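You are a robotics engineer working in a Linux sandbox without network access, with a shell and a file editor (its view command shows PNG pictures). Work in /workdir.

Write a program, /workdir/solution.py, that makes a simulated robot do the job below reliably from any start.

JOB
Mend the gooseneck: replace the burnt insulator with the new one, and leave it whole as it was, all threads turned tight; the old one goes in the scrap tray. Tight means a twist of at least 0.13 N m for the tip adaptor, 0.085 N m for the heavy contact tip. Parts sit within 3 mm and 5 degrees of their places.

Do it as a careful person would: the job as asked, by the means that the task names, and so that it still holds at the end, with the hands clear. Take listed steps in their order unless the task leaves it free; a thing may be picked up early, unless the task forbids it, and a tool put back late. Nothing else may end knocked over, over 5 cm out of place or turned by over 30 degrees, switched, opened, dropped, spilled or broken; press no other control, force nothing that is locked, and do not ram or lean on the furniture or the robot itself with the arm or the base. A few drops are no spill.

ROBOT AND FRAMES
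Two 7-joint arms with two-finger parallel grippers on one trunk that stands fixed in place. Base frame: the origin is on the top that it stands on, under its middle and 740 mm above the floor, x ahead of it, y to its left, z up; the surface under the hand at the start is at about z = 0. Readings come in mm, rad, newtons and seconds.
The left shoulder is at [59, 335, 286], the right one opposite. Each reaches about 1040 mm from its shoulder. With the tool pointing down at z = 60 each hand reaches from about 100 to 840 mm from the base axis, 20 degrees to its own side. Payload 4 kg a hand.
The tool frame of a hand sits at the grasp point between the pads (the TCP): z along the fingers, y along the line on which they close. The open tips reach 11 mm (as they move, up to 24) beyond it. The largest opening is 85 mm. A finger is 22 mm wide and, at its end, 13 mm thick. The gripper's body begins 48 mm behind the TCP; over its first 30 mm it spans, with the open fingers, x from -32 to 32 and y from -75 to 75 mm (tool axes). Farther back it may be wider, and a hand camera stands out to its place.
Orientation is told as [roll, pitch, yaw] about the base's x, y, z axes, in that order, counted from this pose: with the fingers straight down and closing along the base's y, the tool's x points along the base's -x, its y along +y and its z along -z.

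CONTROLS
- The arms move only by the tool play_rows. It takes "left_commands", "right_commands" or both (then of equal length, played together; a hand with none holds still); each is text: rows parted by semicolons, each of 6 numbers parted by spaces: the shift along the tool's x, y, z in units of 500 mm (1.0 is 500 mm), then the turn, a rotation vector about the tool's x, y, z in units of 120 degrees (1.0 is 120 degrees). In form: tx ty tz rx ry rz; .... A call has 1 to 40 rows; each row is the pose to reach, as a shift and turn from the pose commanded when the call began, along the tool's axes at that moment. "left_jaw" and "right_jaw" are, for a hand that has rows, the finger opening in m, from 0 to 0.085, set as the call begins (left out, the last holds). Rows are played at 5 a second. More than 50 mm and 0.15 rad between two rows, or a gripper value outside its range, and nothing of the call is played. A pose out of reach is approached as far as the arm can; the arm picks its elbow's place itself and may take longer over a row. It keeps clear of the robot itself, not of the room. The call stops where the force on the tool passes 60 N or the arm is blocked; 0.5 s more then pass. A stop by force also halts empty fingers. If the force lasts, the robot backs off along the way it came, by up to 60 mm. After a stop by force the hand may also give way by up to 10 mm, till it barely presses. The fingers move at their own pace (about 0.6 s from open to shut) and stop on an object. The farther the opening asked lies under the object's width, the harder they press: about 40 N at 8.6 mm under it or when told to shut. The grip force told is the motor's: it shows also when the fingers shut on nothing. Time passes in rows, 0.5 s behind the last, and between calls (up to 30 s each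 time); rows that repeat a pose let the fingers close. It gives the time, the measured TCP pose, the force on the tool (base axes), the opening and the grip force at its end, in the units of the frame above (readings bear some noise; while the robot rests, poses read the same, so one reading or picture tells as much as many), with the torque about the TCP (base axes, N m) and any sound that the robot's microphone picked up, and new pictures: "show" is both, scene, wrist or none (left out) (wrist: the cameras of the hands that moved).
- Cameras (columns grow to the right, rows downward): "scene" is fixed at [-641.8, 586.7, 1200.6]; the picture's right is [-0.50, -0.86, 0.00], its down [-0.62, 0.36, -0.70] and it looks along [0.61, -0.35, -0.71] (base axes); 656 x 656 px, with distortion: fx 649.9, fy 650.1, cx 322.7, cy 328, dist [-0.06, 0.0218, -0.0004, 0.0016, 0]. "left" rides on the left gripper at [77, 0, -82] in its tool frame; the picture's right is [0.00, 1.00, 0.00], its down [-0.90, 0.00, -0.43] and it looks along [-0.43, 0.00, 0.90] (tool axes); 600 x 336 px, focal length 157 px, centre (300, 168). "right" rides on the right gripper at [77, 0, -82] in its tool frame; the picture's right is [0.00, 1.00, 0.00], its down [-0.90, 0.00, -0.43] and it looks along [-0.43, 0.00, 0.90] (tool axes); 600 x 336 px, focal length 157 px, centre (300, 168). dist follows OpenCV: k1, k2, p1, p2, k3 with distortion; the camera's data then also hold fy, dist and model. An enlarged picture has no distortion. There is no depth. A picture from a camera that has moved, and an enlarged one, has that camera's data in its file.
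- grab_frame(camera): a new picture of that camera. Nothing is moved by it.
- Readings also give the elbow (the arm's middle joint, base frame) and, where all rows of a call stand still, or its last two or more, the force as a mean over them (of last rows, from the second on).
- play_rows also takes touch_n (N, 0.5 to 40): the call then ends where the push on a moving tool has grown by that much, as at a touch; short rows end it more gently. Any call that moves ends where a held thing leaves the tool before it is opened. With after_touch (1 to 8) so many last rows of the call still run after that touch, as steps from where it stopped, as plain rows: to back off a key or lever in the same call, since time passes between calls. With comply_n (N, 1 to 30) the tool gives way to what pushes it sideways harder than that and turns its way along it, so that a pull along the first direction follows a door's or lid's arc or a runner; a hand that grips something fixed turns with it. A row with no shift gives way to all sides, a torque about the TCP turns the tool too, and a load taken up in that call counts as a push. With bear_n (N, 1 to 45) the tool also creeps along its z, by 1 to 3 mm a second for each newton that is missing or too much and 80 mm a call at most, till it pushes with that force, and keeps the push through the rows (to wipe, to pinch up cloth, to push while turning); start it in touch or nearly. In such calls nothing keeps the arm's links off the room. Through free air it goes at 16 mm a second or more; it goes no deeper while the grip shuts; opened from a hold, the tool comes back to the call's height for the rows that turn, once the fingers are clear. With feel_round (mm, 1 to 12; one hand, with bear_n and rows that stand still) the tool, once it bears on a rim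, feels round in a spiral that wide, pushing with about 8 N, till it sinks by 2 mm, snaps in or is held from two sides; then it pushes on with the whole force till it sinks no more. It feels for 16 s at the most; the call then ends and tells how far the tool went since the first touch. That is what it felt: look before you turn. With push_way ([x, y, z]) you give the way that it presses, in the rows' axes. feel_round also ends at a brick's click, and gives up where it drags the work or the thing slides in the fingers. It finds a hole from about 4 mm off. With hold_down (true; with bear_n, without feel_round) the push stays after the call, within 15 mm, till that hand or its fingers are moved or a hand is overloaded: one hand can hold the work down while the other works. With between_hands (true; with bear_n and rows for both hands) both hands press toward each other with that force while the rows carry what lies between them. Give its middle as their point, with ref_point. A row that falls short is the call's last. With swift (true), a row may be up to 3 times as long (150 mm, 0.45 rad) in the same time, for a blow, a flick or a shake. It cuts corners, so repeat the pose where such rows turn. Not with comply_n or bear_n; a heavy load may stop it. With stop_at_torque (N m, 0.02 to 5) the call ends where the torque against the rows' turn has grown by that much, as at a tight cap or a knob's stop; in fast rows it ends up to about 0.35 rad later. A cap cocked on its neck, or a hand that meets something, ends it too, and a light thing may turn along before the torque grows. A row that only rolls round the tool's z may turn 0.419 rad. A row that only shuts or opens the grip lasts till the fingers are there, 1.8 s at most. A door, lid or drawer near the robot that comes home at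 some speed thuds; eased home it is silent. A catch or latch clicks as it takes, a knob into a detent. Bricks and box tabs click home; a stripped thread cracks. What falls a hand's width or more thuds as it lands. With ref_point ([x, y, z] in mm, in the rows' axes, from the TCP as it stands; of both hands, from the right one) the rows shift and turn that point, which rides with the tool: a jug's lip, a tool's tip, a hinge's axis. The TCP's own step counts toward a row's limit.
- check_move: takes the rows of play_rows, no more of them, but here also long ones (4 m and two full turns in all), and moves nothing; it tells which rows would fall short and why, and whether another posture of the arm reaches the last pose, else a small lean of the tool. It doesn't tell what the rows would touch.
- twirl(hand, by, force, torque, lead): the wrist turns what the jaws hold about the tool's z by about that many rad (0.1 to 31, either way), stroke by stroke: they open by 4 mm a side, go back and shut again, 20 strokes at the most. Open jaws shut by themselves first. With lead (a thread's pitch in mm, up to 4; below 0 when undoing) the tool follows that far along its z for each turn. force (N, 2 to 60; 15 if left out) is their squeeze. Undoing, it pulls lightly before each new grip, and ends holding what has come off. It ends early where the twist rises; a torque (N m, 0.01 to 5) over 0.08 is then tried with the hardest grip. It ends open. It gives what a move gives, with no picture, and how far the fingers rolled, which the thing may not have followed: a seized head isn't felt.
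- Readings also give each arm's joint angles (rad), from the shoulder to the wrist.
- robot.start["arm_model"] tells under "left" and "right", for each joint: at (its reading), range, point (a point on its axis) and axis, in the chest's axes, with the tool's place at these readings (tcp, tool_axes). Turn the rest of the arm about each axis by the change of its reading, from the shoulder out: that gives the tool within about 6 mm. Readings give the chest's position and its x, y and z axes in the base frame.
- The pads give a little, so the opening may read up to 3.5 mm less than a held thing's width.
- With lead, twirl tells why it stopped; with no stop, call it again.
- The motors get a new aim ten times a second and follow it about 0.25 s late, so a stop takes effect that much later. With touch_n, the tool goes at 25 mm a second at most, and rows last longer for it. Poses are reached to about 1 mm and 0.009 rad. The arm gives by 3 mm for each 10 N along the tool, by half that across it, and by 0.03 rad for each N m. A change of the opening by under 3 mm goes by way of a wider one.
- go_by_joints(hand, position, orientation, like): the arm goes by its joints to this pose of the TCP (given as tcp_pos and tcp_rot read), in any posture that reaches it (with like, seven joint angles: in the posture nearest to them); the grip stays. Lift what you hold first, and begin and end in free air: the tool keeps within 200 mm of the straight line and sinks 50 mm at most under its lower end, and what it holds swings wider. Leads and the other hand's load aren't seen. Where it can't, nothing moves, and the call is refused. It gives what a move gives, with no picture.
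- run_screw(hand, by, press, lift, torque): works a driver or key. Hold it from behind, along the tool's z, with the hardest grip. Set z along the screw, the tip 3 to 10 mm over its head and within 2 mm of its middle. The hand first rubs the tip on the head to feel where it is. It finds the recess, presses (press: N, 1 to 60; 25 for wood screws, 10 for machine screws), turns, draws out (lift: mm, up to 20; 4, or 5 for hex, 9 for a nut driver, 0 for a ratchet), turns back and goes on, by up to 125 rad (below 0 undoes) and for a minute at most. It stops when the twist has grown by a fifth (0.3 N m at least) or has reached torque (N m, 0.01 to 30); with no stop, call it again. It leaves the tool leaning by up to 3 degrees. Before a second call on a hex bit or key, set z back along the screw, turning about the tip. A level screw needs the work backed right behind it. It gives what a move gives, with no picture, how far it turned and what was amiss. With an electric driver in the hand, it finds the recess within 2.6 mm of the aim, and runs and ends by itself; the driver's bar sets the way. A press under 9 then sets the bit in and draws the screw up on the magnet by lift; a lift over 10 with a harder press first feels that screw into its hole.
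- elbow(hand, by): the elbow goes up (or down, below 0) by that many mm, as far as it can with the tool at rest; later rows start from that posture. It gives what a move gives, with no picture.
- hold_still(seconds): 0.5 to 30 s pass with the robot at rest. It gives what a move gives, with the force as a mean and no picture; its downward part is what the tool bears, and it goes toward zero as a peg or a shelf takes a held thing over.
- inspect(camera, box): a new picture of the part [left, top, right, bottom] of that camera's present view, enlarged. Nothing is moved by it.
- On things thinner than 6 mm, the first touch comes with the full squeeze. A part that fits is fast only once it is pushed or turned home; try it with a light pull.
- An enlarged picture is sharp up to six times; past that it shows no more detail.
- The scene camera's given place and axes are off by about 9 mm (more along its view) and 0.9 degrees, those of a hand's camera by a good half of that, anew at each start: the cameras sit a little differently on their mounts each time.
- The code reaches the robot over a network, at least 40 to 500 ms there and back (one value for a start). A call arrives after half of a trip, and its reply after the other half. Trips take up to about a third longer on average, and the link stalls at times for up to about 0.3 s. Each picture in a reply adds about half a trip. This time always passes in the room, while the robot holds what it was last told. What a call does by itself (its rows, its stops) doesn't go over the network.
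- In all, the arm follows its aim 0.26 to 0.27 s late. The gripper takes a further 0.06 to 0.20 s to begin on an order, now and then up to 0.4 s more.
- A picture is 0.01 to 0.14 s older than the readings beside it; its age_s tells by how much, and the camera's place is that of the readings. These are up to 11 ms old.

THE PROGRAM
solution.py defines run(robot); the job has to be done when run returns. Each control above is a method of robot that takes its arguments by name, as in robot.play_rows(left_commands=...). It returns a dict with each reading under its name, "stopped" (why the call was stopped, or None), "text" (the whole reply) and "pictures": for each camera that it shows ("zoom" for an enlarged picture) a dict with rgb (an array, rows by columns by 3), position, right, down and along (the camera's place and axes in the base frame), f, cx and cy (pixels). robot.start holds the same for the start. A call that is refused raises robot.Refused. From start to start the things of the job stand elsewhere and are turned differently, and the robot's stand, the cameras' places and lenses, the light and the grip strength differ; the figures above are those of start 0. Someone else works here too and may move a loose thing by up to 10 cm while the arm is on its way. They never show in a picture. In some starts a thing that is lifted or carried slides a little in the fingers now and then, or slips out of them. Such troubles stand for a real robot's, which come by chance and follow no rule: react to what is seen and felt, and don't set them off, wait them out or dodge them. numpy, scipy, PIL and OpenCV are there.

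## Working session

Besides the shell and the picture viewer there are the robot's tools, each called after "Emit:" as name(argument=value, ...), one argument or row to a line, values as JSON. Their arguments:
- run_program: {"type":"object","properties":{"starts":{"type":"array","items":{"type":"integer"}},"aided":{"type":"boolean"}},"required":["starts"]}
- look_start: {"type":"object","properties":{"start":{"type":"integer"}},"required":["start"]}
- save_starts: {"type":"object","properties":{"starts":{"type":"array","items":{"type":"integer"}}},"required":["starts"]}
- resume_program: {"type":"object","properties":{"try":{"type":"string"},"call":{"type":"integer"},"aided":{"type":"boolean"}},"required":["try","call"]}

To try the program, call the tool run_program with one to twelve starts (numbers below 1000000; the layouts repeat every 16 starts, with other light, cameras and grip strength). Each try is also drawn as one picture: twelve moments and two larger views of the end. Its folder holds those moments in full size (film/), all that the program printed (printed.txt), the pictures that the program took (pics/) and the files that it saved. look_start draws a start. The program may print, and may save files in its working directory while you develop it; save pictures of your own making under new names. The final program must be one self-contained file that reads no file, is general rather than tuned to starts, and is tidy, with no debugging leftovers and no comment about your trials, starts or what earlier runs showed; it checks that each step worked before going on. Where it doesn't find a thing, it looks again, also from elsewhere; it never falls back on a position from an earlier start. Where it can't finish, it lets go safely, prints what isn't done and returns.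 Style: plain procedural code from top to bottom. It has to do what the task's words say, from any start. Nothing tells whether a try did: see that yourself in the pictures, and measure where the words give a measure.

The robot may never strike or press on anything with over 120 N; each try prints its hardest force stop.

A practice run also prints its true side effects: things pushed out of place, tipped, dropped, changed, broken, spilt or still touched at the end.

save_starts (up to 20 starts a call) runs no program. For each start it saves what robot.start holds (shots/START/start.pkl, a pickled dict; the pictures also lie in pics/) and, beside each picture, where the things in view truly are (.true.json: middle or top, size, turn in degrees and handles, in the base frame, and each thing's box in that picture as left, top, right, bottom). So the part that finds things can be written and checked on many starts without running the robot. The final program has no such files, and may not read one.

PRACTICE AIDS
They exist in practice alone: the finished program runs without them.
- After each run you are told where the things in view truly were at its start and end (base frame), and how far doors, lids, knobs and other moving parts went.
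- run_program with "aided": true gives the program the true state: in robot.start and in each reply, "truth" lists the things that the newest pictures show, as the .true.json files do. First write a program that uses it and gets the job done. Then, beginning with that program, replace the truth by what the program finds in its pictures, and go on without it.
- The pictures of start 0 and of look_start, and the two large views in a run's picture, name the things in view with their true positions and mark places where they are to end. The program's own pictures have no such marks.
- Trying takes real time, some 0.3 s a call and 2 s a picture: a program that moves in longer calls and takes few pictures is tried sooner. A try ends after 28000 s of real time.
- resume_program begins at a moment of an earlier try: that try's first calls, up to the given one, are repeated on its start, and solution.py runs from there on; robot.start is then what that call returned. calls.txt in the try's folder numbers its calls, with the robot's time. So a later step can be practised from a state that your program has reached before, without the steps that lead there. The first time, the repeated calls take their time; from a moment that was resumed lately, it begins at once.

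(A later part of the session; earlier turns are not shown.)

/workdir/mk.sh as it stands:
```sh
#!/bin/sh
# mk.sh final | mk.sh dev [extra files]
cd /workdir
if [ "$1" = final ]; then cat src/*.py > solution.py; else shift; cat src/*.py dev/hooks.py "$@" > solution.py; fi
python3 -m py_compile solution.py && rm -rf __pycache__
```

Emit:
run_program(
  starts=[154,148,152,153],
)

```text
start 154: the program ran to its end; ended at 769 s after 398 calls; force stops 0; side effects: none; picture: runs/061_start154/film.png
truly, at the start (base frame, mm): insulator middle [31.0, 159.0, 8.0], turned -153.0 degrees; heavy contact tip middle [210.0, 292.0, 182.0], turned -135.0 degrees; push-on nozzle middle [210.0, 292.0, 165.0], turned -135.0 degrees; scrap top [142.0, 45.0, 4.0], turned -135.0 degrees
truly, at the end (base frame, mm): spatter guard middle [210.0, 292.0, 178.0], turned -135.0 degrees; heavy contact tip middle [210.0, 292.0, 182.0], turned -180.0 degrees; push-on nozzle middle [210.0, 292.0, 165.0], turned 122.0 degrees; burnt insulator middle [145.0, 38.0, 12.0], turned -132.0 degrees; scrap top [142.0, 45.0, 4.0], turned -135.0 degrees
Setback: the nozzle slipped out of the fingers
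The gooseneck is mended.

start 148: the program ran to its end; ended at 664 s after 329 calls; force stops 0; side effects: none; picture: runs/061_start148/film.png
truly, at the start (base frame, mm): insulator middle [203.0, -194.0, 8.0], turned 160.0 degrees; heavy contact tip middle [203.0, -285.0, 182.0], turned -45.0 degrees; push-on nozzle middle [203.0, -285.0, 165.0], turned -45.0 degrees; scrap top [442.0, -482.0, 4.0], turned -56.0 degrees; leaflet middle [319.0, -28.0, 133.0], turned -41.0 degrees; scrap tray middle [442.0, -482.0, 13.0], turned -56.0 degrees; inlet guide middle [337.0, -547.0, 20.0], turned -47.0 degrees; grooved drive roll middle [493.0, -221.0, 10.0], turned -51.0 degrees
truly, at the end (base frame, mm): insulator middle [203.0, -285.0, 133.0], turned 163.0 degrees; gas diffuser middle [203.0, -285.0, 162.0], turned -71.0 degrees; spatter guard middle [203.0, -285.0, 178.0], turned -167.0 degrees; heavy contact tip middle [203.0, -285.0, 182.0], turned -96.0 degrees; push-on nozzle middle [203.0, -285.0, 165.0], turned -50.0 degrees; burnt insulator middle [452.0, -487.0, 12.0], turned -135.0 degrees; scrap top [442.0, -482.0, 4.0], turned -56.0 degrees; leaflet middle [319.0, -28.0, 133.0], turned -41.0 degrees
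The gooseneck is mended.

start 152: the program ran to its end; ended at 729 s after 416 calls; force stops 0; side effects: none; picture: runs/061_start152/film.png
truly, at the start (base frame, mm): insulator middle [17.0, -106.0, 8.0], turned 128.0 degrees; heavy contact tip middle [108.0, -205.0, 182.0], turned 90.0 degrees; push-on nozzle middle [108.0, -205.0, 165.0], turned 90.0 degrees; scrap top [106.0, 129.0, 4.0], turned 88.0 degrees
truly, at the end (base frame, mm): insulator middle [108.0, -205.0, 133.0], turned 138.0 degrees; spatter guard middle [108.0, -205.0, 178.0], turned 109.0 degrees; heavy contact tip middle [108.0, -205.0, 182.0], turned 98.0 degrees; push-on nozzle middle [108.0, -205.0, 165.0], turned 91.0 degrees; burnt insulator middle [94.0, 131.0, 12.0], turned 37.0 degrees; scrap top [106.0, 129.0, 4.0], turned 88.0 degrees; scrap tray middle [106.0, 129.0, 13.0], turned 88.0 degrees; inlet guide middle [198.0, 75.0, 20.0], turned 88.0 degrees
The gooseneck is mended.

start 153: the program ran to its end; ended at 568 s after 296 calls; force stops 0; side effects: none; picture: runs/061_start153/film.png
truly, at the start (base frame, mm): insulator middle [64.0, -121.0, 8.0], turned -170.0 degrees; heavy contact tip middle [158.0, -155.0, 182.0], turned 90.0 degrees; push-on nozzle middle [158.0, -155.0, 165.0], turned 90.0 degrees; scrap top [96.0, 177.0, 4.0], turned 56.0 degrees
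truly, at the end (base frame, mm): spatter guard middle [158.0, -155.0, 178.0], turned 89.0 degrees; heavy contact tip middle [158.0, -155.0, 182.0], turned 80.0 degrees; push-on nozzle middle [158.0, -155.0, 165.0], turned 90.0 degrees; burnt insulator middle [93.0, 182.0, 12.0], turned 10.0 degrees; scrap top [96.0, 177.0, 4.0], turned 56.0 degrees; scrap tray middle [96.0, 177.0, 13.0], turned 56.0 degrees; inlet guide middle [248.0, 125.0, 20.0], turned 88.0 degrees
The gooseneck is mended.
```

```bash
cd /workdir && for k in 148 152 153; do echo == $k; grep -A7 FORCED runs/061_start$k/log.txt | grep " \. [lr] \|SETBACK" | sed 's/ e-\?[0-9]* W[0-9]* J[^ ]*//; s/\[.the left tool went[^]]*\]//' | cut -c1-150; done; echo == 154; awk '/> put_on nozzle/{f=1} f' runs/061_start154/log.txt | grep "heard\|SETBACK\|>" | sed 's/ e-\?[0-9]* W[0-9]* J[^ ]*//' | cut -c1-170
```

```text
== 148
 393.1 #223   . l [ 202.2 -284.2  151.2] [ 0.02  0.01 -3.07] F [0.5, -0.8, 0.3] Mz -0.02 w 20.4 {'feel_round': 4, 'bear_n': 10} ', 'stopped in row 3 (
 394.7 #224    . l [ 202.  -283.4  150.9] [ 0.    0.01 -3.07] F [-0.6, 0.7, 0.1] Mz -0.01 w 36.4 {'left_jaw': 0.036} 
 396.5 #225    . l [ 202.3 -283.8  206.1] [ 0.    0.01 -3.07] F [1.6, 0.1, 0.2] Mz 0.03 w 36.4  
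 444.8 #244   . l [ 203.1 -284.9  202.7] [ 0.    0.   -3.07] F [0.2, 2.6, 6.4] Mz -0.01 w 11.8 {'feel_round': 4, 'bear_n': 10} ']
 446.8 #245    . l [ 202.1 -285.1  197.2] [ 0.    0.   -3.07] F [-0.2, 0.1, 0.5] Mz 0.02 w 33.8 {'left_jaw': 0.0334} 
 448.6 #246    . l [ 203.2 -284.9  252. ] [ 0.    0.   -3.07] F [0.0, 0.4, 0.3] Mz -0.03 w 33.8  
 451.1 #249    . l [ 201.4 -285.1  257.8] [ 0.    0.   -3.07] F [0.8, -0.5, 0.2] Mz -0.02 w 33.8 {'left_jaw': 0.0334} 
 591.3 #301   . l [ 202.6 -284.7  197. ] [-0.01  0.02  1.46] F [0.5, -1.0, 0.5] Mz 0.02 w 20.7 {'feel_round': 4, 'bear_n': 10} ', 'stopped in row 3 (l
 592.8 #302    . l [ 202.6 -284.6  196.9] [0.   0.03 1.46] F [0.5, -0.1, 0.0] Mz 0.02 w 36.1 {'left_jaw': 0.0356} 
 594.6 #303    . l [ 201.3 -284.8  252.4] [0.   0.03 1.46] F [-0.5, 0.2, 0.5] Mz -0.01 w 36.1  
 647.4 #320   . l [ 202.7 -285.9  172.6] [-0.01  0.06  1.47] F [-1.7, -0.7, 5.7] Mz -0.04 w 27.1 {'feel_round': 4, 'bear_n': 10} ']
 651.0 #321   . l [ 202.7 -285.9  172.7] [-0.01  0.06  1.47] F [-2.9, 3.2, 12.3] Mz 0.03 w 27.1 {'bear_n': 15} 
 652.9 #322    . l [ 205.9 -284.   162. ] [-0.    0.05  1.48] F [0.4, -0.1, 0.4] Mz 0.02 w 43.8 {'left_jaw': 0.043} 
 654.2 #323    . l [ 202.2 -285.7  161.8] [0.01 0.05 1.48] F [0.4, -0.3, -0.7] Mz -0.02 w 43.8  
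 656.2 #324    . l [ 202.1 -286.1  234.2] [0.01 0.05 1.48] F [0.0, -0.1, -0.2] Mz 0.0 w 43.8  
== 152
 444.0 #278   . l [ 108.1 -204.7  150.6] [ 0.01  0.01 -2.86] F [5.8, -1.0, 8.4] Mz 0.01 w 21.0 {'feel_round': 4, 'bear_n': 10} ']
 445.9 #279    . l [ 102.1 -202.8  144.9] [-0.01  0.   -2.87] F [0.4, -1.2, 0.6] Mz -0.03 w 36.1 {'left_jaw': 0.036} 
 447.2 #280    . l [ 109.  -204.2  144.3] [ 0.   -0.   -2.87] F [0.8, -0.2, -0.2] Mz 0.01 w 35.6  
 448.9 #281    . l [ 108.8 -204.6  200. ] [ 0.    0.   -2.87] F [-0.4, 0.6, -0.3] Mz 0.01 w 35.6  
 487.1 #296   . l [ 108.4 -204.5  202.2] [ 0.01 -0.   -2.85] F [1.5, -4.4, 5.5] Mz 0.0 w 12.1 {'feel_round': 4, 'bear_n': 10} ']
 489.0 #297    . l [ 107.6 -201.2  197.5] [-0.   -0.01 -2.85] F [-0.4, 0.4, 0.4] Mz -0.01 w 33.7 {'left_jaw': 0.0334} 
 490.1 #298    . l [ 108.4 -205.   197.6] [-0.   -0.01 -2.85] F [-0.7, -0.3, -0.2] Mz 0.02 w 33.7  
 491.8 #299    . l [ 108.6 -204.9  252.7] [-0.   -0.01 -2.85] F [0.2, -0.4, 0.3] Mz 0.0 w 33.7  
 661.2 #389   . l [ 108.5 -204.3  197.7] [0.02 0.01 3.07] F [0.4, -0.6, -0.6] Mz 0.02 w 20.4 {'feel_round': 4, 'bear_n': 10} ', 'stopped in row 3 (lef
 662.6 #390    . l [ 108.6 -204.2  197.7] [0.   0.01 3.07] F [-0.4, 0.2, 0.7] Mz 0.02 w 35.2 {'left_jaw': 0.0356} 
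 664.4 #391    . l [ 108.6 -204.4  252.9] [0.   0.01 3.07] F [-0.2, -0.5, -0.4] Mz 0.04 w 35.2  
 715.1 #408   . l [ 108.5 -205.   172.5] [0.01 0.01 3.04] F [0.3, -4.7, 5.7] Mz -0.01 w 27.6 {'feel_round': 4, 'bear_n': 10} ']
 718.7 #409   . l [ 108.6 -204.9  172.4] [0.01 0.01 3.04] F [0.2, -1.7, 15.2] Mz -0.03 w 27.6 {'bear_n': 15} 
 721.0 #410    . l [ 108.5 -202.1  162.5] [-0.    0.01  3.04] F [0.0, 0.1, -1.0] Mz 0.0 w 43.5 {'left_jaw': 0.043} 
 722.9 #411    . l [ 108.7 -202.5  234.6] [-0.    0.01  3.04] F [-0.9, -0.1, -0.3] Mz 0.02 w 43.5  
== 153
 342.4 #195   . l [ 157.1 -154.4  150.5] [ 0.   -0.   -0.29] F [-0.4, 4.3, 10.9] Mz 0.04 w 20.4 {'feel_round': 4, 'bear_n': 10} ']
 344.1 #196    . l [ 157.2 -154.3  150.4] [ 0.   -0.   -0.29] F [0.0, 0.7, -0.3] Mz -0.01 w 36.3 {'left_jaw': 0.036} 
 345.7 #197    . l [ 157.  -154.3  200.4] [ 0.   -0.   -0.29] F [-0.6, 0.6, -0.3] Mz -0.01 w 36.3  
 372.9 #212   . l [ 158.3 -155.3  202.4] [0.01 0.01 0.03] F [0.7, 0.1, 0.5] Mz 0.01 w 12.1 {'feel_round': 4, 'bear_n': 10} ', 'stopped in row 3 (left 
 374.3 #213    . l [ 158.3 -155.1  202.5] [-0.    0.01  0.03] F [-1.7, -0.4, 0.4] Mz -0.02 w 33.6 {'left_jaw': 0.0334} 
 375.9 #214    . l [ 159.3 -156.2  257.2] [-0.    0.01  0.03] F [0.9, -1.2, -0.4] Mz -0.02 w 33.6  
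 378.0 #217    . l [ 160.2 -155.6  257.1] [0.   0.   0.03] F [0.0, 1.0, -0.6] Mz 0.01 w 33.6 {'left_jaw': 0.0334} 
 509.8 #268   . l [ 159.4 -154.4  196.4] [ 0.02  0.   -3.12] F [1.3, -0.8, 1.3] Mz 0.01 w 20.3 {'feel_round': 4, 'bear_n': 10} ', 'stopped in row 3 (l
 511.2 #269    . l [ 159.8 -154.8  196.4] [-0.    0.01 -3.12] F [0.6, 0.0, -1.1] Mz -0.02 w 35.3 {'left_jaw': 0.0356} 
 512.8 #270    . l [ 158.5 -152.3  252.2] [-0.    0.   -3.12] F [-0.6, 1.2, -0.1] Mz 0.01 w 35.3  
 553.9 #288   . l [ 157.3 -155.1  172.8] [-0.  -0.  -3.1] F [-0.1, 0.1, 0.3] Mz -0.01 w 27.8 {'feel_round': 4, 'bear_n': 10} ', 'stopped in row 3 (lef
 557.4 #289   . l [ 157.3 -155.1  172.8] [-0.  -0.  -3.1] F [-1.8, 5.4, 15.2] Mz 0.02 w 27.8 {'bear_n': 15} 
 559.6 #290    . l [ 157.4 -155.1  164.9] [-0.  -0.  -3.1] F [-0.4, 0.0, -0.4] Mz 0.0 w 43.4 {'left_jaw': 0.043} 
 561.5 #291    . l [ 157.3 -155.4  237.3] [-0.  -0.  -3.1] F [0.2, 0.0, 0.8] Mz -0.01 w 43.4  
== 154
 542.7 #281  > put_on nozzle
 542.7 #281   > grab nozzle right
 546.8 #283    = go right [13] 72 43 -> [309.5  246.25  48.     3.96   0.  ]
 546.8 #284    = refine _ nozzle _ [2] 1.0 -> 0.75 mid [309.25 246.5   40.  ] [0. 0.] T(-)
 555.0 #288    = lower right [309.25 246.5   48.     3.96   0.  ] 0 4 -> 0.0
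 562.1 #292    . r [254.2 275.7 296.3] [-0.01  0.   -2.22] F [-2.7, 0.3, -0.4] Mz -0.01 w 0.1  ['heard: thud', 'stopped in row 10 (right hand): the held thing left the to
 562.1 #292    SETBACK the nozzle slipped out of the fingers
 562.1 #292  > back_off
 564.9 #294  > put_on nozzle
 564.9 #294   > grab nozzle right
 564.9 #294    > search nozzle
 567.9 #296     = go right [17] -> [251.16 266.23 290.     4.41   0.  ]
 567.9 #298     = refine _ nozzle _ [2] 2.5 -> 0.59 mid [335.95 357.2   40.  ] [0. 0.] T(-)
 567.9 #298     = refine _ nozzle _ [3] 2.5 -> 0.70 mid [352.95 326.95  14.  ] [5.37 1.57] T(-)
 567.9 #298     = refine _ nozzle _ [1] 2.5 -> 0.07 mid [209.96 291.84 166.5 ] [0. 0.] T(-)
 567.9 #299     = refine _ nozzle _ [2] 2.5 -> 0.49 mid [336.2 357.2  40. ] [0. 0.] T(-)
 567.9 #299     = refine _ nozzle _ [3] 2.5 -> 0.70 mid [352.95 327.2   14.  ] [5.37 1.57] T(-)
 567.9 #299     = refine _ nozzle _ [1] 2.5 -> 0.00 mid [209.96 291.84 156.5 ] [0. 0.] T(-)
 567.9 #300     = refine _ nozzle _ [2] 2.5 -> 0.53 mid [335.45 357.91  40.  ] [0. 0.] T(-)
 567.9 #300     = refine _ nozzle _ [3] 2.5 -> 0.69 mid [353.2  327.16  14.  ] [5.37 1.57] T(-)
 567.9 #300     = refine _ nozzle _ [1] 2.5 -> 0.00 mid [209.96 291.84 156.5 ] [0. 0.] T(-)
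 567.9 #301     = refine _ nozzle _ [2] 2.5 -> 0.23 mid [227.95 343.91  40.  ] [0. 0.] T(-)
 567.9 #301     = refine _ nozzle _ [3] 2.5 -> 0.28 mid [237.45 322.91  24.  ] [5.5  1.57] T(-)
 567.9 #301     = refine _ nozzle _ [1] 2.5 -> 0.00 mid [209.96 291.84 156.5 ] [0. 0.] T(-)
 567.9 #302     = refine _ nozzle _ [2] 2.5 -> 0.36 mid [ 10.95 196.7   40.  ] [0. 0.] T(-)
 567.9 #302     = refine _ nozzle _ [3] 2.5 -> 0.33 mid [-70.8 145.2  14. ] [0.69 1.57] T(-)
 567.9 #302     = refine _ nozzle _ [1] 2.5 -> 0.08 mid [209.96 291.84 167.25] [0. 0.] T(-)
 567.9 #303     = refine _ nozzle _ [2] 2.5 -> 0.37 mid [52.7  76.74 40.  ] [0. 0.] T(-)
 567.9 #303     = refine _ nozzle _ [3] 2.5 -> 0.37 mid [27.2  43.99 14.  ] [3.94 1.57] T(-)
 567.9 #303     = refine _ nozzle _ [1] 2.5 -> 0.08 mid [209.96 291.84 166.75] [0. 0.] T(-)
 567.9 #304     = refine _ nozzle _ [2] 2.5 -> 0.34 mid [361.45 225.49  40.  ] [0. 0.] T(-)
 567.9 #304     = refine _ nozzle _ [3] 2.5 -> 0.47 mid [386.95 -18.51  14.  ] [4.96 1.57] T(-)
 567.9 #304     = refine _ nozzle _ [1] 2.5 -> 0.06 mid [209.96 291.84 167.25] [0. 0.] T(-)
 567.9 #305     = refine _ nozzle _ [3] 1.0 -> 0.77 mid [352.95 326.95  14.  ] [5.37 1.57] T(-)
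 567.9 #306     = refine _ nozzle _ [3] 1.0 -> 0.81 mid [352.45 326.95  14.  ] [8.54 1.57] T(-)
 567.9 #306    = go right [0] 72 43 -> None
 599.6 #308    = go right [4] 72 43 -> [357.21 321.15  35.     5.4    0.  ]
 599.6 #309    = refine _ nozzle _ [3] 1.0 -> 0.82 mid [352.7  327.95  14.  ] [8.54 1.57] T(-)
 607.8 #313    = lower right [357.46 322.15  35.     5.4    0.  ] 0 4 -> 0.0
 612.0 #315   > set_down right right
 630.2 #331    = go right [1] 45 -> [317.23 252.87  35.66   7.11   0.  ]
 636.7 #333    = lower right [317.23 252.87  35.66   7.11   0.  ] 16 2.5 -> -0.4
 636.7 #333    > release right [338.42 275.92  14.    -2.31   1.57]
 640.4 #336     = refine _ nozzle _ [3] 1.0 -> 0.91 mid [311.85 247.97  14.  ] [-2.3   1.57] T(-)
 640.4 #336   > grab nozzle right
 646.3 #340    = go right [2] 72 43 -> [301.59 236.46  28.21   7.13  -0.55]
 646.3 #341    = refine _ nozzle _ [3] 1.0 -> 0.76 mid [313.85 251.22  14.  ] [-2.3   1.57] T(-)
 654.5 #345    = lower right [303.59 239.71  28.21   7.13  -0.55] 0 4 -> 0.0
 657.9 #347   > set_down right right
 657.9 #347    = go right [0] 45 -> None
 680.0 #361    = go right [4] 45 -> [235.42 171.52  56.67   4.38   1.02]
 686.5 #363    = lower right [235.42 171.52  56.67   4.38   1.02] 16 2.5 -> -3.7
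 686.5 #363    > release right [240.   185.     0.    -2.98   0.  ]
 690.0 #366     = refine _ nozzle _ [2] 1.0 -> 0.88 mid [240.  186.5  40. ] [-2.98  0.  ] T(-)
 690.0 #366   > grab nozzle right
 702.3 #374    = go right [14] 72 43 -> [240.   186.5   48.     3.69   0.  ]
 702.3 #375    = refine _ nozzle _ [2] 1.0 -> 0.75 mid [240.25 186.5   40.  ] [-2.98  0.  ] T(-)
 710.5 #379    = lower right [240.25 186.5   48.     3.69   0.  ] 0 4 -> 0.0
 719.7 #384   = go right [8] 120 -> [210.76 292.43 173.39   3.78  -0.  ]
 733.1 #387   = lower right [210.76 292.43 173.39   3.78  -0.  ] 3 2.5 -> 1.0
 736.9 #388   . r [210.7 292.5 173.3] [ 0.   0.  -2.5] F [-1.6, -1.0, 13.5] Mz 0.05 w 28.1 {'bear_n': 15} ['heard: snap']
 736.9 #388   > release right [209.96 291.84 125.     0.     0.  ]
 741.1 #391    = refine _ nozzle _ [1] 1.0 -> 0.84 mid [209.96 291.84 165.25] [0. 0.] T(-)
 741.1 #391  > clear_hands
 741.1 #391   > rest right
```

```bash
cd /workdir && rm -rf src_062 && cp -r src src_062 && ./mk.sh final && cp solution.py /tmp/final_062.py && tail -5 solution.py
```

```text
        steps.pop(0)
    if steps:
        persist(back_off)
    persist(clear_hands)
    print('Not done: %s.' % '; '.join(step[0] for step in steps) if steps else 'The gooseneck is mended.')
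```

Emit:
run_program(
  starts=[160,161,162,163,164,165,166,167,168,169,170,171],
)

```text
start 160: the program ran to its end; ended at 611 s after 299 calls; force stops 0; side effects: none; picture: runs/062_start160/film.png
truly, at the start (base frame, mm): insulator middle [153.0, 58.0, 8.0], turned -95.0 degrees; push-on nozzle middle [42.0, 155.0, 165.0], turned -90.0 degrees; scrap top [82.0, -179.0, 4.0], turned -124.0 degrees; leaflet middle [272.0, 398.0, 133.0], turned -78.0 degrees; grooved drive roll middle [292.0, -5.0, 10.0], turned -96.0 degrees
truly, at the end (base frame, mm): spatter guard middle [43.0, 155.0, 178.0], turned -90.0 degrees; heavy contact tip middle [42.0, 155.0, 182.0], turned -88.0 degrees; push-on nozzle middle [42.0, 155.0, 165.0], turned -130.0 degrees; scrap top [82.0, -179.0, 4.0], turned -124.0 degrees; inlet guide middle [-48.0, -125.0, 20.0], turned -92.0 degrees; scrap tray middle [82.0, -179.0, 13.0], turned -124.0 degrees
The gooseneck is mended.

start 161: the program ran to its end; ended at 596 s after 383 calls; force stops 0; side effects: none; picture: runs/062_start161/film.png
truly, at the start (base frame, mm): insulator middle [189.0, -135.0, 8.0], turned 34.0 degrees; push-on nozzle middle [108.0, -205.0, 165.0], turned 90.0 degrees; scrap top [72.0, 135.0, 4.0], turned 103.0 degrees; inlet guide middle [198.0, 75.0, 20.0], turned 88.0 degrees
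truly, at the end (base frame, mm): spatter guard middle [107.0, -205.0, 178.0], turned 106.0 degrees; heavy contact tip middle [108.0, -205.0, 182.0], turned 16.0 degrees; push-on nozzle middle [108.0, -205.0, 165.0], turned 91.0 degrees; burnt insulator middle [68.0, 133.0, 12.0], turned 68.0 degrees; scrap top [72.0, 135.0, 4.0], turned 103.0 degrees; scrap tray middle [72.0, 135.0, 13.0], turned 103.0 degrees; inlet guide middle [198.0, 75.0, 20.0], turned 88.0 degrees
The gooseneck is mended.

start 162: the program ran to its end; ended at 581 s after 289 calls; force stops 0; side effects: none; picture: runs/062_start162/film.png
truly, at the start (base frame, mm): insulator middle [258.0, -178.0, 8.0], turned -85.0 degrees; heavy contact tip middle [158.0, -155.0, 182.0], turned 90.0 degrees; push-on nozzle middle [158.0, -155.0, 165.0], turned 90.0 degrees; scrap top [47.0, 164.0, 4.0], turned 75.0 degrees; inlet guide middle [248.0, 125.0, 20.0], turned 88.0 degrees
truly, at the end (base frame, mm): spatter guard middle [157.0, -155.0, 178.0], turned 90.0 degrees; heavy contact tip middle [158.0, -155.0, 182.0], turned 81.0 degrees; push-on nozzle middle [158.0, -155.0, 165.0], turned 91.0 degrees; burnt insulator middle [43.0, 169.0, 12.0], turned -2.0 degrees; scrap top [47.0, 164.0, 4.0], turned 75.0 degrees; scrap tray middle [47.0, 164.0, 13.0], turned 75.0 degrees; inlet guide middle [248.0, 125.0, 20.0], turned 88.0 degrees
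The gooseneck is mended.

start 163: the program ran to its end; ended at 536 s after 272 calls; force stops 0; side effects: none; picture: runs/062_start163/film.png
truly, at the start (base frame, mm): insulator middle [286.0, 198.0, 8.0], turned 152.0 degrees; heavy contact tip middle [210.0, 292.0, 182.0], turned -135.0 degrees; push-on nozzle middle [210.0, 292.0, 165.0], turned -135.0 degrees; scrap top [173.0, 74.0, 4.0], turned -122.0 degrees; leaflet middle [565.0, 223.0, 133.0], turned -150.0 degrees; grooved drive roll middle [274.0, 2.0, 10.0], turned -141.0 degrees
truly, at the end (base frame, mm): spatter guard middle [210.0, 293.0, 178.0], turned -139.0 degrees; heavy contact tip middle [210.0, 292.0, 182.0], turned -141.0 degrees; push-on nozzle middle [210.0, 292.0, 165.0], turned -8.0 degrees; burnt insulator middle [175.0, 72.0, 12.0], turned -110.0 degrees; scrap top [173.0, 74.0, 4.0], turned -122.0 degrees
The gooseneck is mended.

start 164: the program ran to its end; ended at 573 s after 305 calls; force stops 0; side effects: none; picture: runs/062_start164/film.png
truly, at the start (base frame, mm): insulator middle [203.0, -194.0, 8.0], turned 160.0 degrees; heavy contact tip middle [203.0, -285.0, 182.0], turned -45.0 degrees; push-on nozzle middle [203.0, -285.0, 165.0], turned -45.0 degrees; scrap top [442.0, -482.0, 4.0], turned -56.0 degrees; leaflet middle [319.0, -28.0, 133.0], turned -41.0 degrees
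truly, at the end (base frame, mm): spatter guard middle [203.0, -285.0, 178.0], turned -140.0 degrees; heavy contact tip middle [203.0, -285.0, 182.0], turned -97.0 degrees; push-on nozzle middle [203.0, -285.0, 165.0], turned -65.0 degrees; burnt insulator middle [446.0, -491.0, 12.0], turned -137.0 degrees; scrap top [442.0, -482.0, 4.0], turned -56.0 degrees; leaflet middle [319.0, -28.0, 133.0], turned -41.0 degrees
The gooseneck is mended.

start 165: the program ran to its end; ended at 537 s after 303 calls; force stops 0; side effects: none; picture: runs/062_start165/film.png
truly, at the start (base frame, mm): insulator middle [306.0, -204.0, 8.0], turned -3.0 degrees; heavy contact tip middle [203.0, -285.0, 182.0], turned -45.0 degrees; push-on nozzle middle [203.0, -285.0, 165.0], turned -45.0 degrees; scrap top [518.0, -395.0, 4.0], turned -16.0 degrees; leaflet middle [371.0, 20.0, 133.0], turned -40.0 degrees; grooved drive roll middle [493.0, -221.0, 10.0], turned -51.0 degrees; inlet guide middle [337.0, -547.0, 20.0], turned -47.0 degrees
truly, at the end (base frame, mm): spatter guard middle [202.0, -285.0, 178.0], turned -45.0 degrees; heavy contact tip middle [203.0, -285.0, 182.0], turned 105.0 degrees; push-on nozzle middle [203.0, -285.0, 165.0], turned -45.0 degrees; burnt insulator middle [524.0, -406.0, 12.0], turned -25.0 degrees; scrap top [518.0, -395.0, 4.0], turned -16.0 degrees; leaflet middle [371.0, 20.0, 133.0], turned -40.0 degrees
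The gooseneck is mended.

start 166: the program ran to its end; ended at 634 s after 403 calls; force stops 0; side effects: none; picture: runs/062_start166/film.png
truly, at the start (base frame, mm): insulator middle [28.0, -184.0, 8.0], turned -139.0 degrees; push-on nozzle middle [108.0, -205.0, 165.0], turned 90.0 degrees; scrap top [86.0, 143.0, 4.0], turned 86.0 degrees
truly, at the end (base frame, mm): spatter guard middle [108.0, -206.0, 178.0], turned 108.0 degrees; heavy contact tip middle [108.0, -205.0, 182.0], turned 99.0 degrees; push-on nozzle middle [108.0, -205.0, 165.0], turned 90.0 degrees; burnt insulator middle [83.0, 146.0, 12.0], turned 31.0 degrees; scrap top [86.0, 143.0, 4.0], turned 86.0 degrees; inlet guide middle [198.0, 75.0, 20.0], turned 88.0 degrees; scrap tray middle [86.0, 143.0, 13.0], turned 86.0 degrees
The gooseneck is mended.

start 167: the program ran to its end; ended at 522 s after 287 calls; force stops 0; side effects: none; picture: runs/062_start167/film.png
truly, at the start (base frame, mm): insulator middle [226.0, -198.0, 8.0], turned 55.0 degrees; spatter guard middle [203.0, -285.0, 178.0], turned -45.0 degrees; heavy contact tip middle [203.0, -285.0, 182.0], turned -45.0 degrees; push-on nozzle middle [203.0, -285.0, 165.0], turned -45.0 degrees; scrap top [420.0, -362.0, 4.0], turned -15.0 degrees; leaflet middle [306.0, 50.0, 133.0], turned -39.0 degrees
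truly, at the end (base frame, mm): spatter guard middle [203.0, -285.0, 178.0], turned -45.0 degrees; heavy contact tip middle [203.0, -285.0, 182.0], turned -124.0 degrees; push-on nozzle middle [203.0, -285.0, 165.0], turned -70.0 degrees; burnt insulator middle [425.0, -360.0, 12.0], turned 10.0 degrees; scrap top [420.0, -362.0, 4.0], turned -15.0 degrees; leaflet middle [306.0, 50.0, 133.0], turned -39.0 degrees
The gooseneck is mended.

start 168: the program ran to its end; ended at 665 s after 378 calls; force stops 0; side effects: none; picture: runs/062_start168/film.png
truly, at the start (base frame, mm): insulator middle [17.0, -106.0, 8.0], turned 128.0 degrees; heavy contact tip middle [108.0, -205.0, 182.0], turned 90.0 degrees; push-on nozzle middle [108.0, -205.0, 165.0], turned 90.0 degrees; scrap top [106.0, 129.0, 4.0], turned 88.0 degrees; inlet guide middle [198.0, 75.0, 20.0], turned 88.0 degrees
truly, at the end (base frame, mm): insulator middle [108.0, -205.0, 133.0], turned -141.0 degrees; spatter guard middle [108.0, -205.0, 178.0], turned 115.0 degrees; heavy contact tip middle [108.0, -205.0, 182.0], turned 99.0 degrees; push-on nozzle middle [108.0, -205.0, 165.0], turned 91.0 degrees; burnt insulator middle [104.0, 132.0, 12.0], turned 37.0 degrees; scrap top [106.0, 129.0, 4.0], turned 88.0 degrees; scrap tray middle [106.0, 129.0, 13.0], turned 88.0 degrees; inlet guide middle [198.0, 75.0, 20.0], turned 88.0 degrees
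The gooseneck is mended.

start 169: the program ran to its end; ended at 554 s after 308 calls; force stops 0; side effects: none; picture: runs/062_start169/film.png
truly, at the start (base frame, mm): insulator middle [64.0, -121.0, 8.0], turned -170.0 degrees; heavy contact tip middle [158.0, -155.0, 182.0], turned 90.0 degrees; push-on nozzle middle [158.0, -155.0, 165.0], turned 90.0 degrees; scrap top [96.0, 177.0, 4.0], turned 56.0 degrees; inlet guide middle [248.0, 125.0, 20.0], turned 88.0 degrees
truly, at the end (base frame, mm): insulator middle [158.0, -155.0, 133.0], turned 109.0 degrees; gas diffuser middle [158.0, -155.0, 162.0], turned 107.0 degrees; spatter guard middle [158.0, -156.0, 178.0], turned 90.0 degrees; heavy contact tip middle [158.0, -155.0, 182.0], turned 84.0 degrees; push-on nozzle middle [158.0, -155.0, 165.0], turned 90.0 degrees; burnt insulator middle [91.0, 181.0, 12.0], turned 30.0 degrees; scrap top [96.0, 177.0, 4.0], turned 56.0 degrees; scrap tray middle [96.0, 177.0, 13.0], turned 56.0 degrees; inlet guide middle [248.0, 125.0, 20.0], turned 88.0 degrees
Setback: the new insulator slipped out of the fingers
The gooseneck is mended.

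start 170: the program ran to its end; ended at 518 s after 305 calls; force stops 0; side effects: none; picture: runs/062_start170/film.png
truly, at the start (base frame, mm): insulator middle [31.0, 159.0, 8.0], turned -153.0 degrees; heavy contact tip middle [210.0, 292.0, 182.0], turned -135.0 degrees; push-on nozzle middle [210.0, 292.0, 165.0], turned -135.0 degrees; scrap top [142.0, 45.0, 4.0], turned -135.0 degrees; leaflet middle [555.0, 228.0, 133.0], turned -142.0 degrees; grooved drive roll middle [274.0, 2.0, 10.0], turned -141.0 degrees
truly, at the end (base frame, mm): spatter guard middle [210.0, 293.0, 178.0], turned -135.0 degrees; heavy contact tip middle [210.0, 292.0, 182.0], turned 176.0 degrees; push-on nozzle middle [210.0, 292.0, 165.0], turned 165.0 degrees; burnt insulator middle [145.0, 47.0, 12.0], turned -134.0 degrees; scrap top [142.0, 45.0, 4.0], turned -135.0 degrees
The gooseneck is mended.

start 171: the program ran to its end; ended at 598 s after 361 calls; force stops 0; side effects: none; picture: runs/062_start171/film.png
truly, at the start (base frame, mm): insulator middle [137.0, -255.0, 8.0], turned -146.0 degrees; push-on nozzle middle [203.0, -285.0, 165.0], turned -45.0 degrees; scrap top [435.0, -405.0, 4.0], turned -6.0 degrees; leaflet middle [309.0, 54.0, 133.0], turned -30.0 degrees; grooved drive roll middle [493.0, -221.0, 10.0], turned -51.0 degrees; inlet guide middle [337.0, -547.0, 20.0], turned -47.0 degrees
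truly, at the end (base frame, mm): spatter guard middle [203.0, -284.0, 178.0], turned -66.0 degrees; heavy contact tip middle [203.0, -285.0, 182.0], turned -74.0 degrees; push-on nozzle middle [203.0, -285.0, 165.0], turned -45.0 degrees; burnt insulator middle [439.0, -411.0, 12.0], turned 9.0 degrees; scrap top [435.0, -405.0, 4.0], turned -6.0 degrees; leaflet middle [309.0, 54.0, 133.0], turned -30.0 degrees
The gooseneck is mended.
```

```bash
cd /workdir && cat dev/endsheet.py && python3 dev/endsheet.py 062 && ls runs/062_start160/pics | head -80 | tr '\n' ' '
```

```text
import sys,glob,os
from PIL import Image,ImageDraw
run=sys.argv[1]
dirs=sorted(glob.glob('runs/%s_start*'%run))
W,H=210,150
sheet=Image.new('RGB',(W*6,H*((len(dirs)+1)//2)))
for i,d in enumerate(dirs):
    z=sorted(glob.glob(d+'/pics/*_zoom.png'),key=lambda p:int(os.path.basename(p).split('_')[0]))
    for j,k in enumerate((-5,-3,-1)):
        im=Image.open(z[k]).convert('RGB'); w,h=im.size
        c=int(h*W/H/2); im=im.crop((w//2-c,0,w//2+c,h)).resize((W,H))
        ImageDraw.Draw(im).text((2,2),d.split('start')[1]+' '+os.path.basename(z[k])[:3],fill=(255,255,0))
        sheet.paste(im,((i%2*3+j)*W,i//2*H))
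sheet.save('pics/end_%s.png'%run)
000_left.json 000_left.png 000_right.json 000_right.png 000_scene.json 000_scene.png 003_left.json 003_left.png 007_left.json 007_left.png 010_left.json 010_left.png 016_right.json 016_right.png 020_right.json 020_right.png 023_right.json 023_right.png 034_zoom.json 034_zoom.png 035_right.json 035_right.png 038_zoom.json 038_zoom.png 039_right.json 039_right.png 043_zoom.json 043_zoom.png 044_right.json 044_right.png 048_zoom.json 048_zoom.png 052_zoom.json 052_zoom.png 063_zoom.json 063_zoom.png 079_zoom.json 079_zoom.png 083_zoom.json 083_zoom.png 099_zoom.json 099_zoom.png 102_zoom.json 102_zoom.png 117_zoom.json 117_zoom.png 170_zoom.json 170_zoom.png 173_zoom.json 173_zoom.png 197_right.json 197_right.png 203_zoom.json 203_zoom.png 204_right.json 204_right.png 219_zoom.json 219_zoom.png 235_zoom.json 235_zoom.png 238_zoom.json 238_zoom.png 252_zoom.json 252_zoom.png 255_zoom.json 255_zoom.png 295_zoom.json 295_zoom.png 299_zoom.json 299_zoom.png 319_zoom.json 319_zoom.png 322_zoom.json 322_zoom.png 338_zoom.json 338_zoom.png 
```

View /workdir/pics/end_062.png

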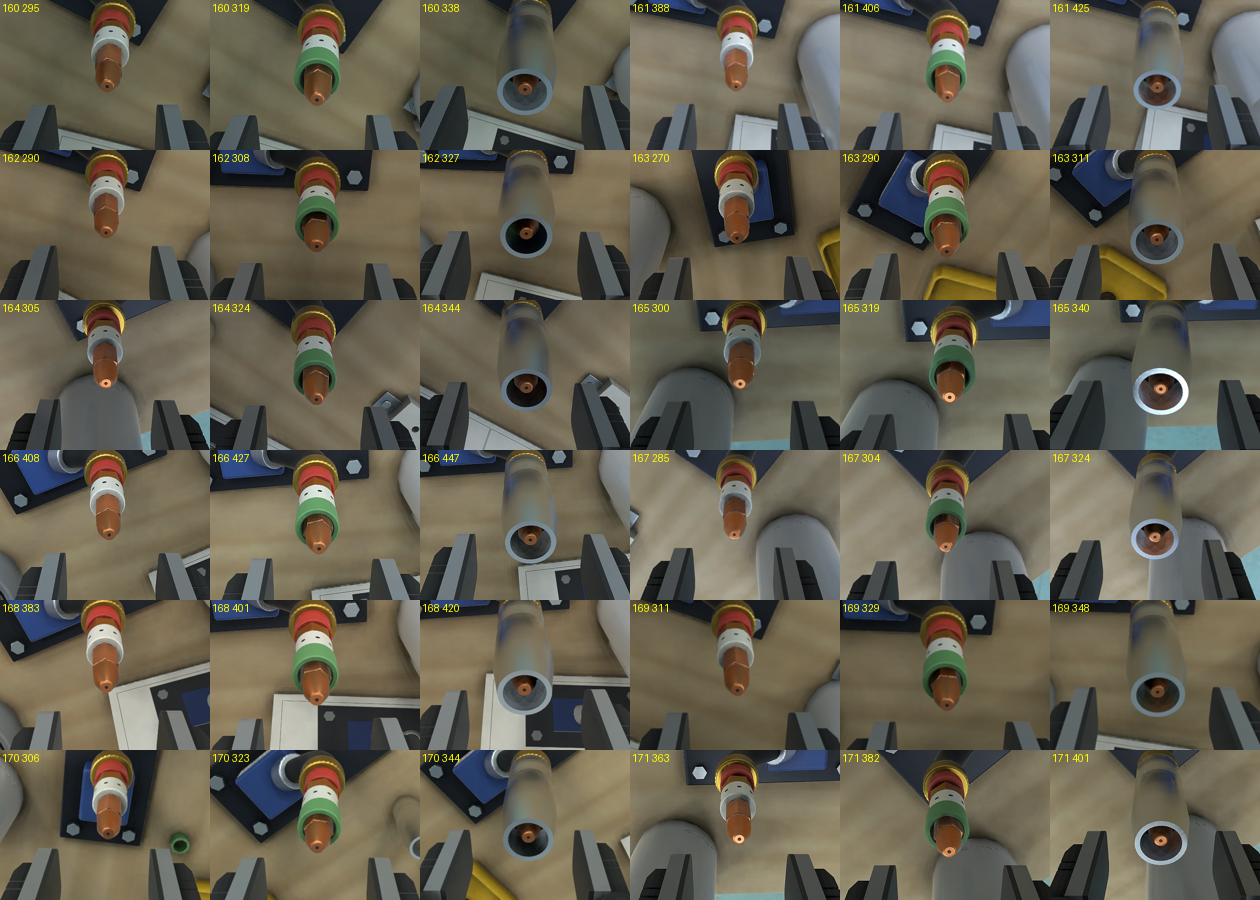

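View /workdir/runs/062_start160/film.png

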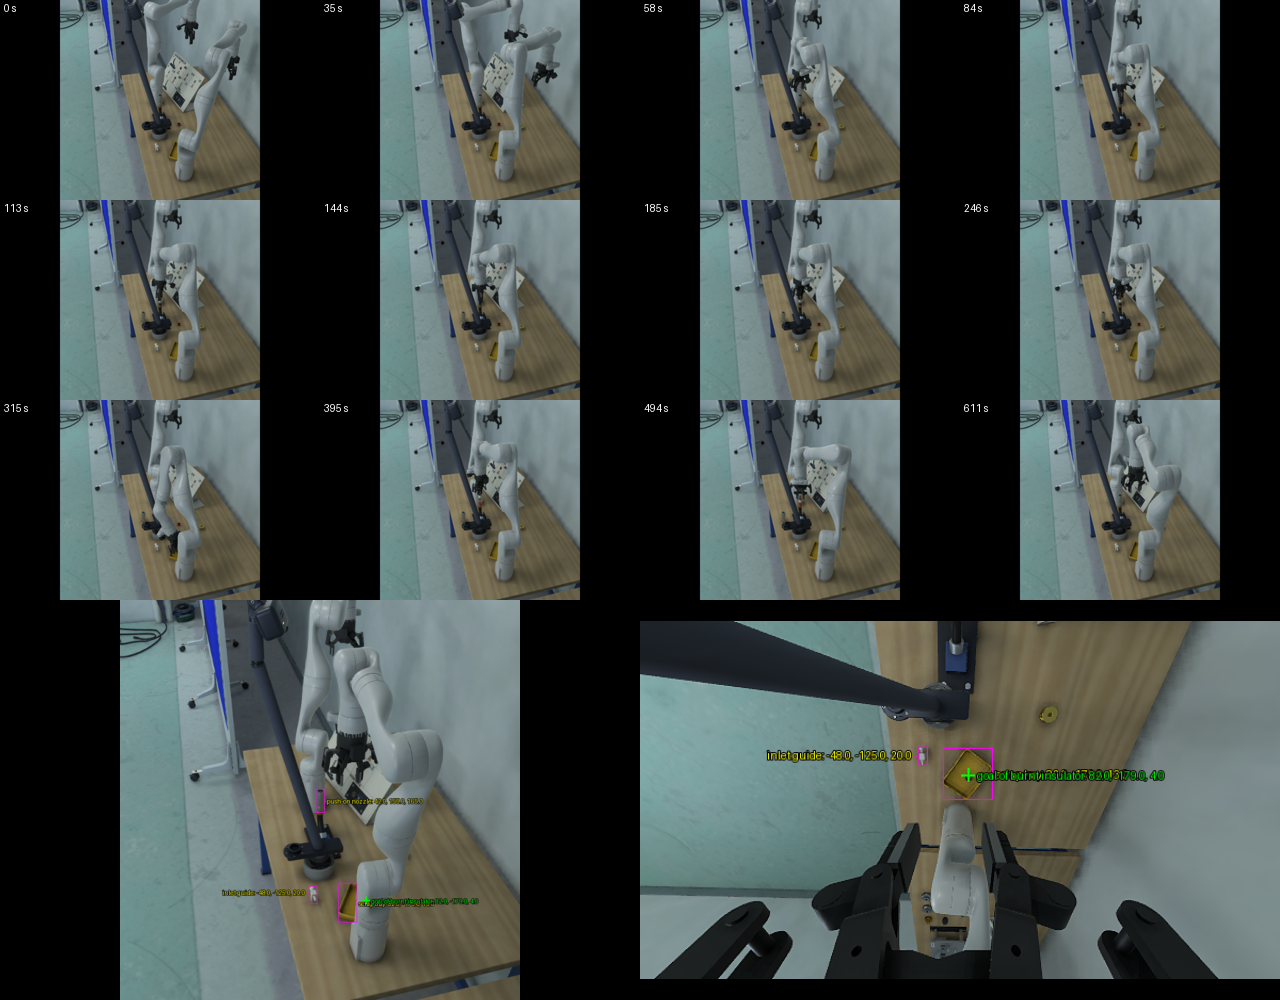

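```bash
cd /workdir && python3 - <<'E'
from PIL import Image
import glob
d='runs/062_start160/'
a=Image.open(d+'pics/203_zoom.png').convert('RGB'); b=Image.open(d+'pics/204_right.png').convert('RGB')
print(a.size,b.size,sorted(glob.glob(d+'film/*')))
s=Image.new('RGB',(1200,336)); s.paste(a.resize((600,336)),(0,0)); s.paste(b,(600,0)); s.save('pics/t160.png')
E
```

```text
(600, 336) (600, 336) ['runs/062_start160/film/00_0s.png', 'runs/062_start160/film/01_35s.png', 'runs/062_start160/film/02_58s.png', 'runs/062_start160/film/03_84s.png', 'runs/062_start160/film/04_113s.png', 'runs/062_start160/film/05_144s.png', 'runs/062_start160/film/06_185s.png', 'runs/062_start160/film/07_246s.png', 'runs/062_start160/film/08_315s.png', 'runs/062_start160/film/09_395s.png', 'runs/062_start160/film/10_494s.png', 'runs/062_start160/film/11_611s.png']
```

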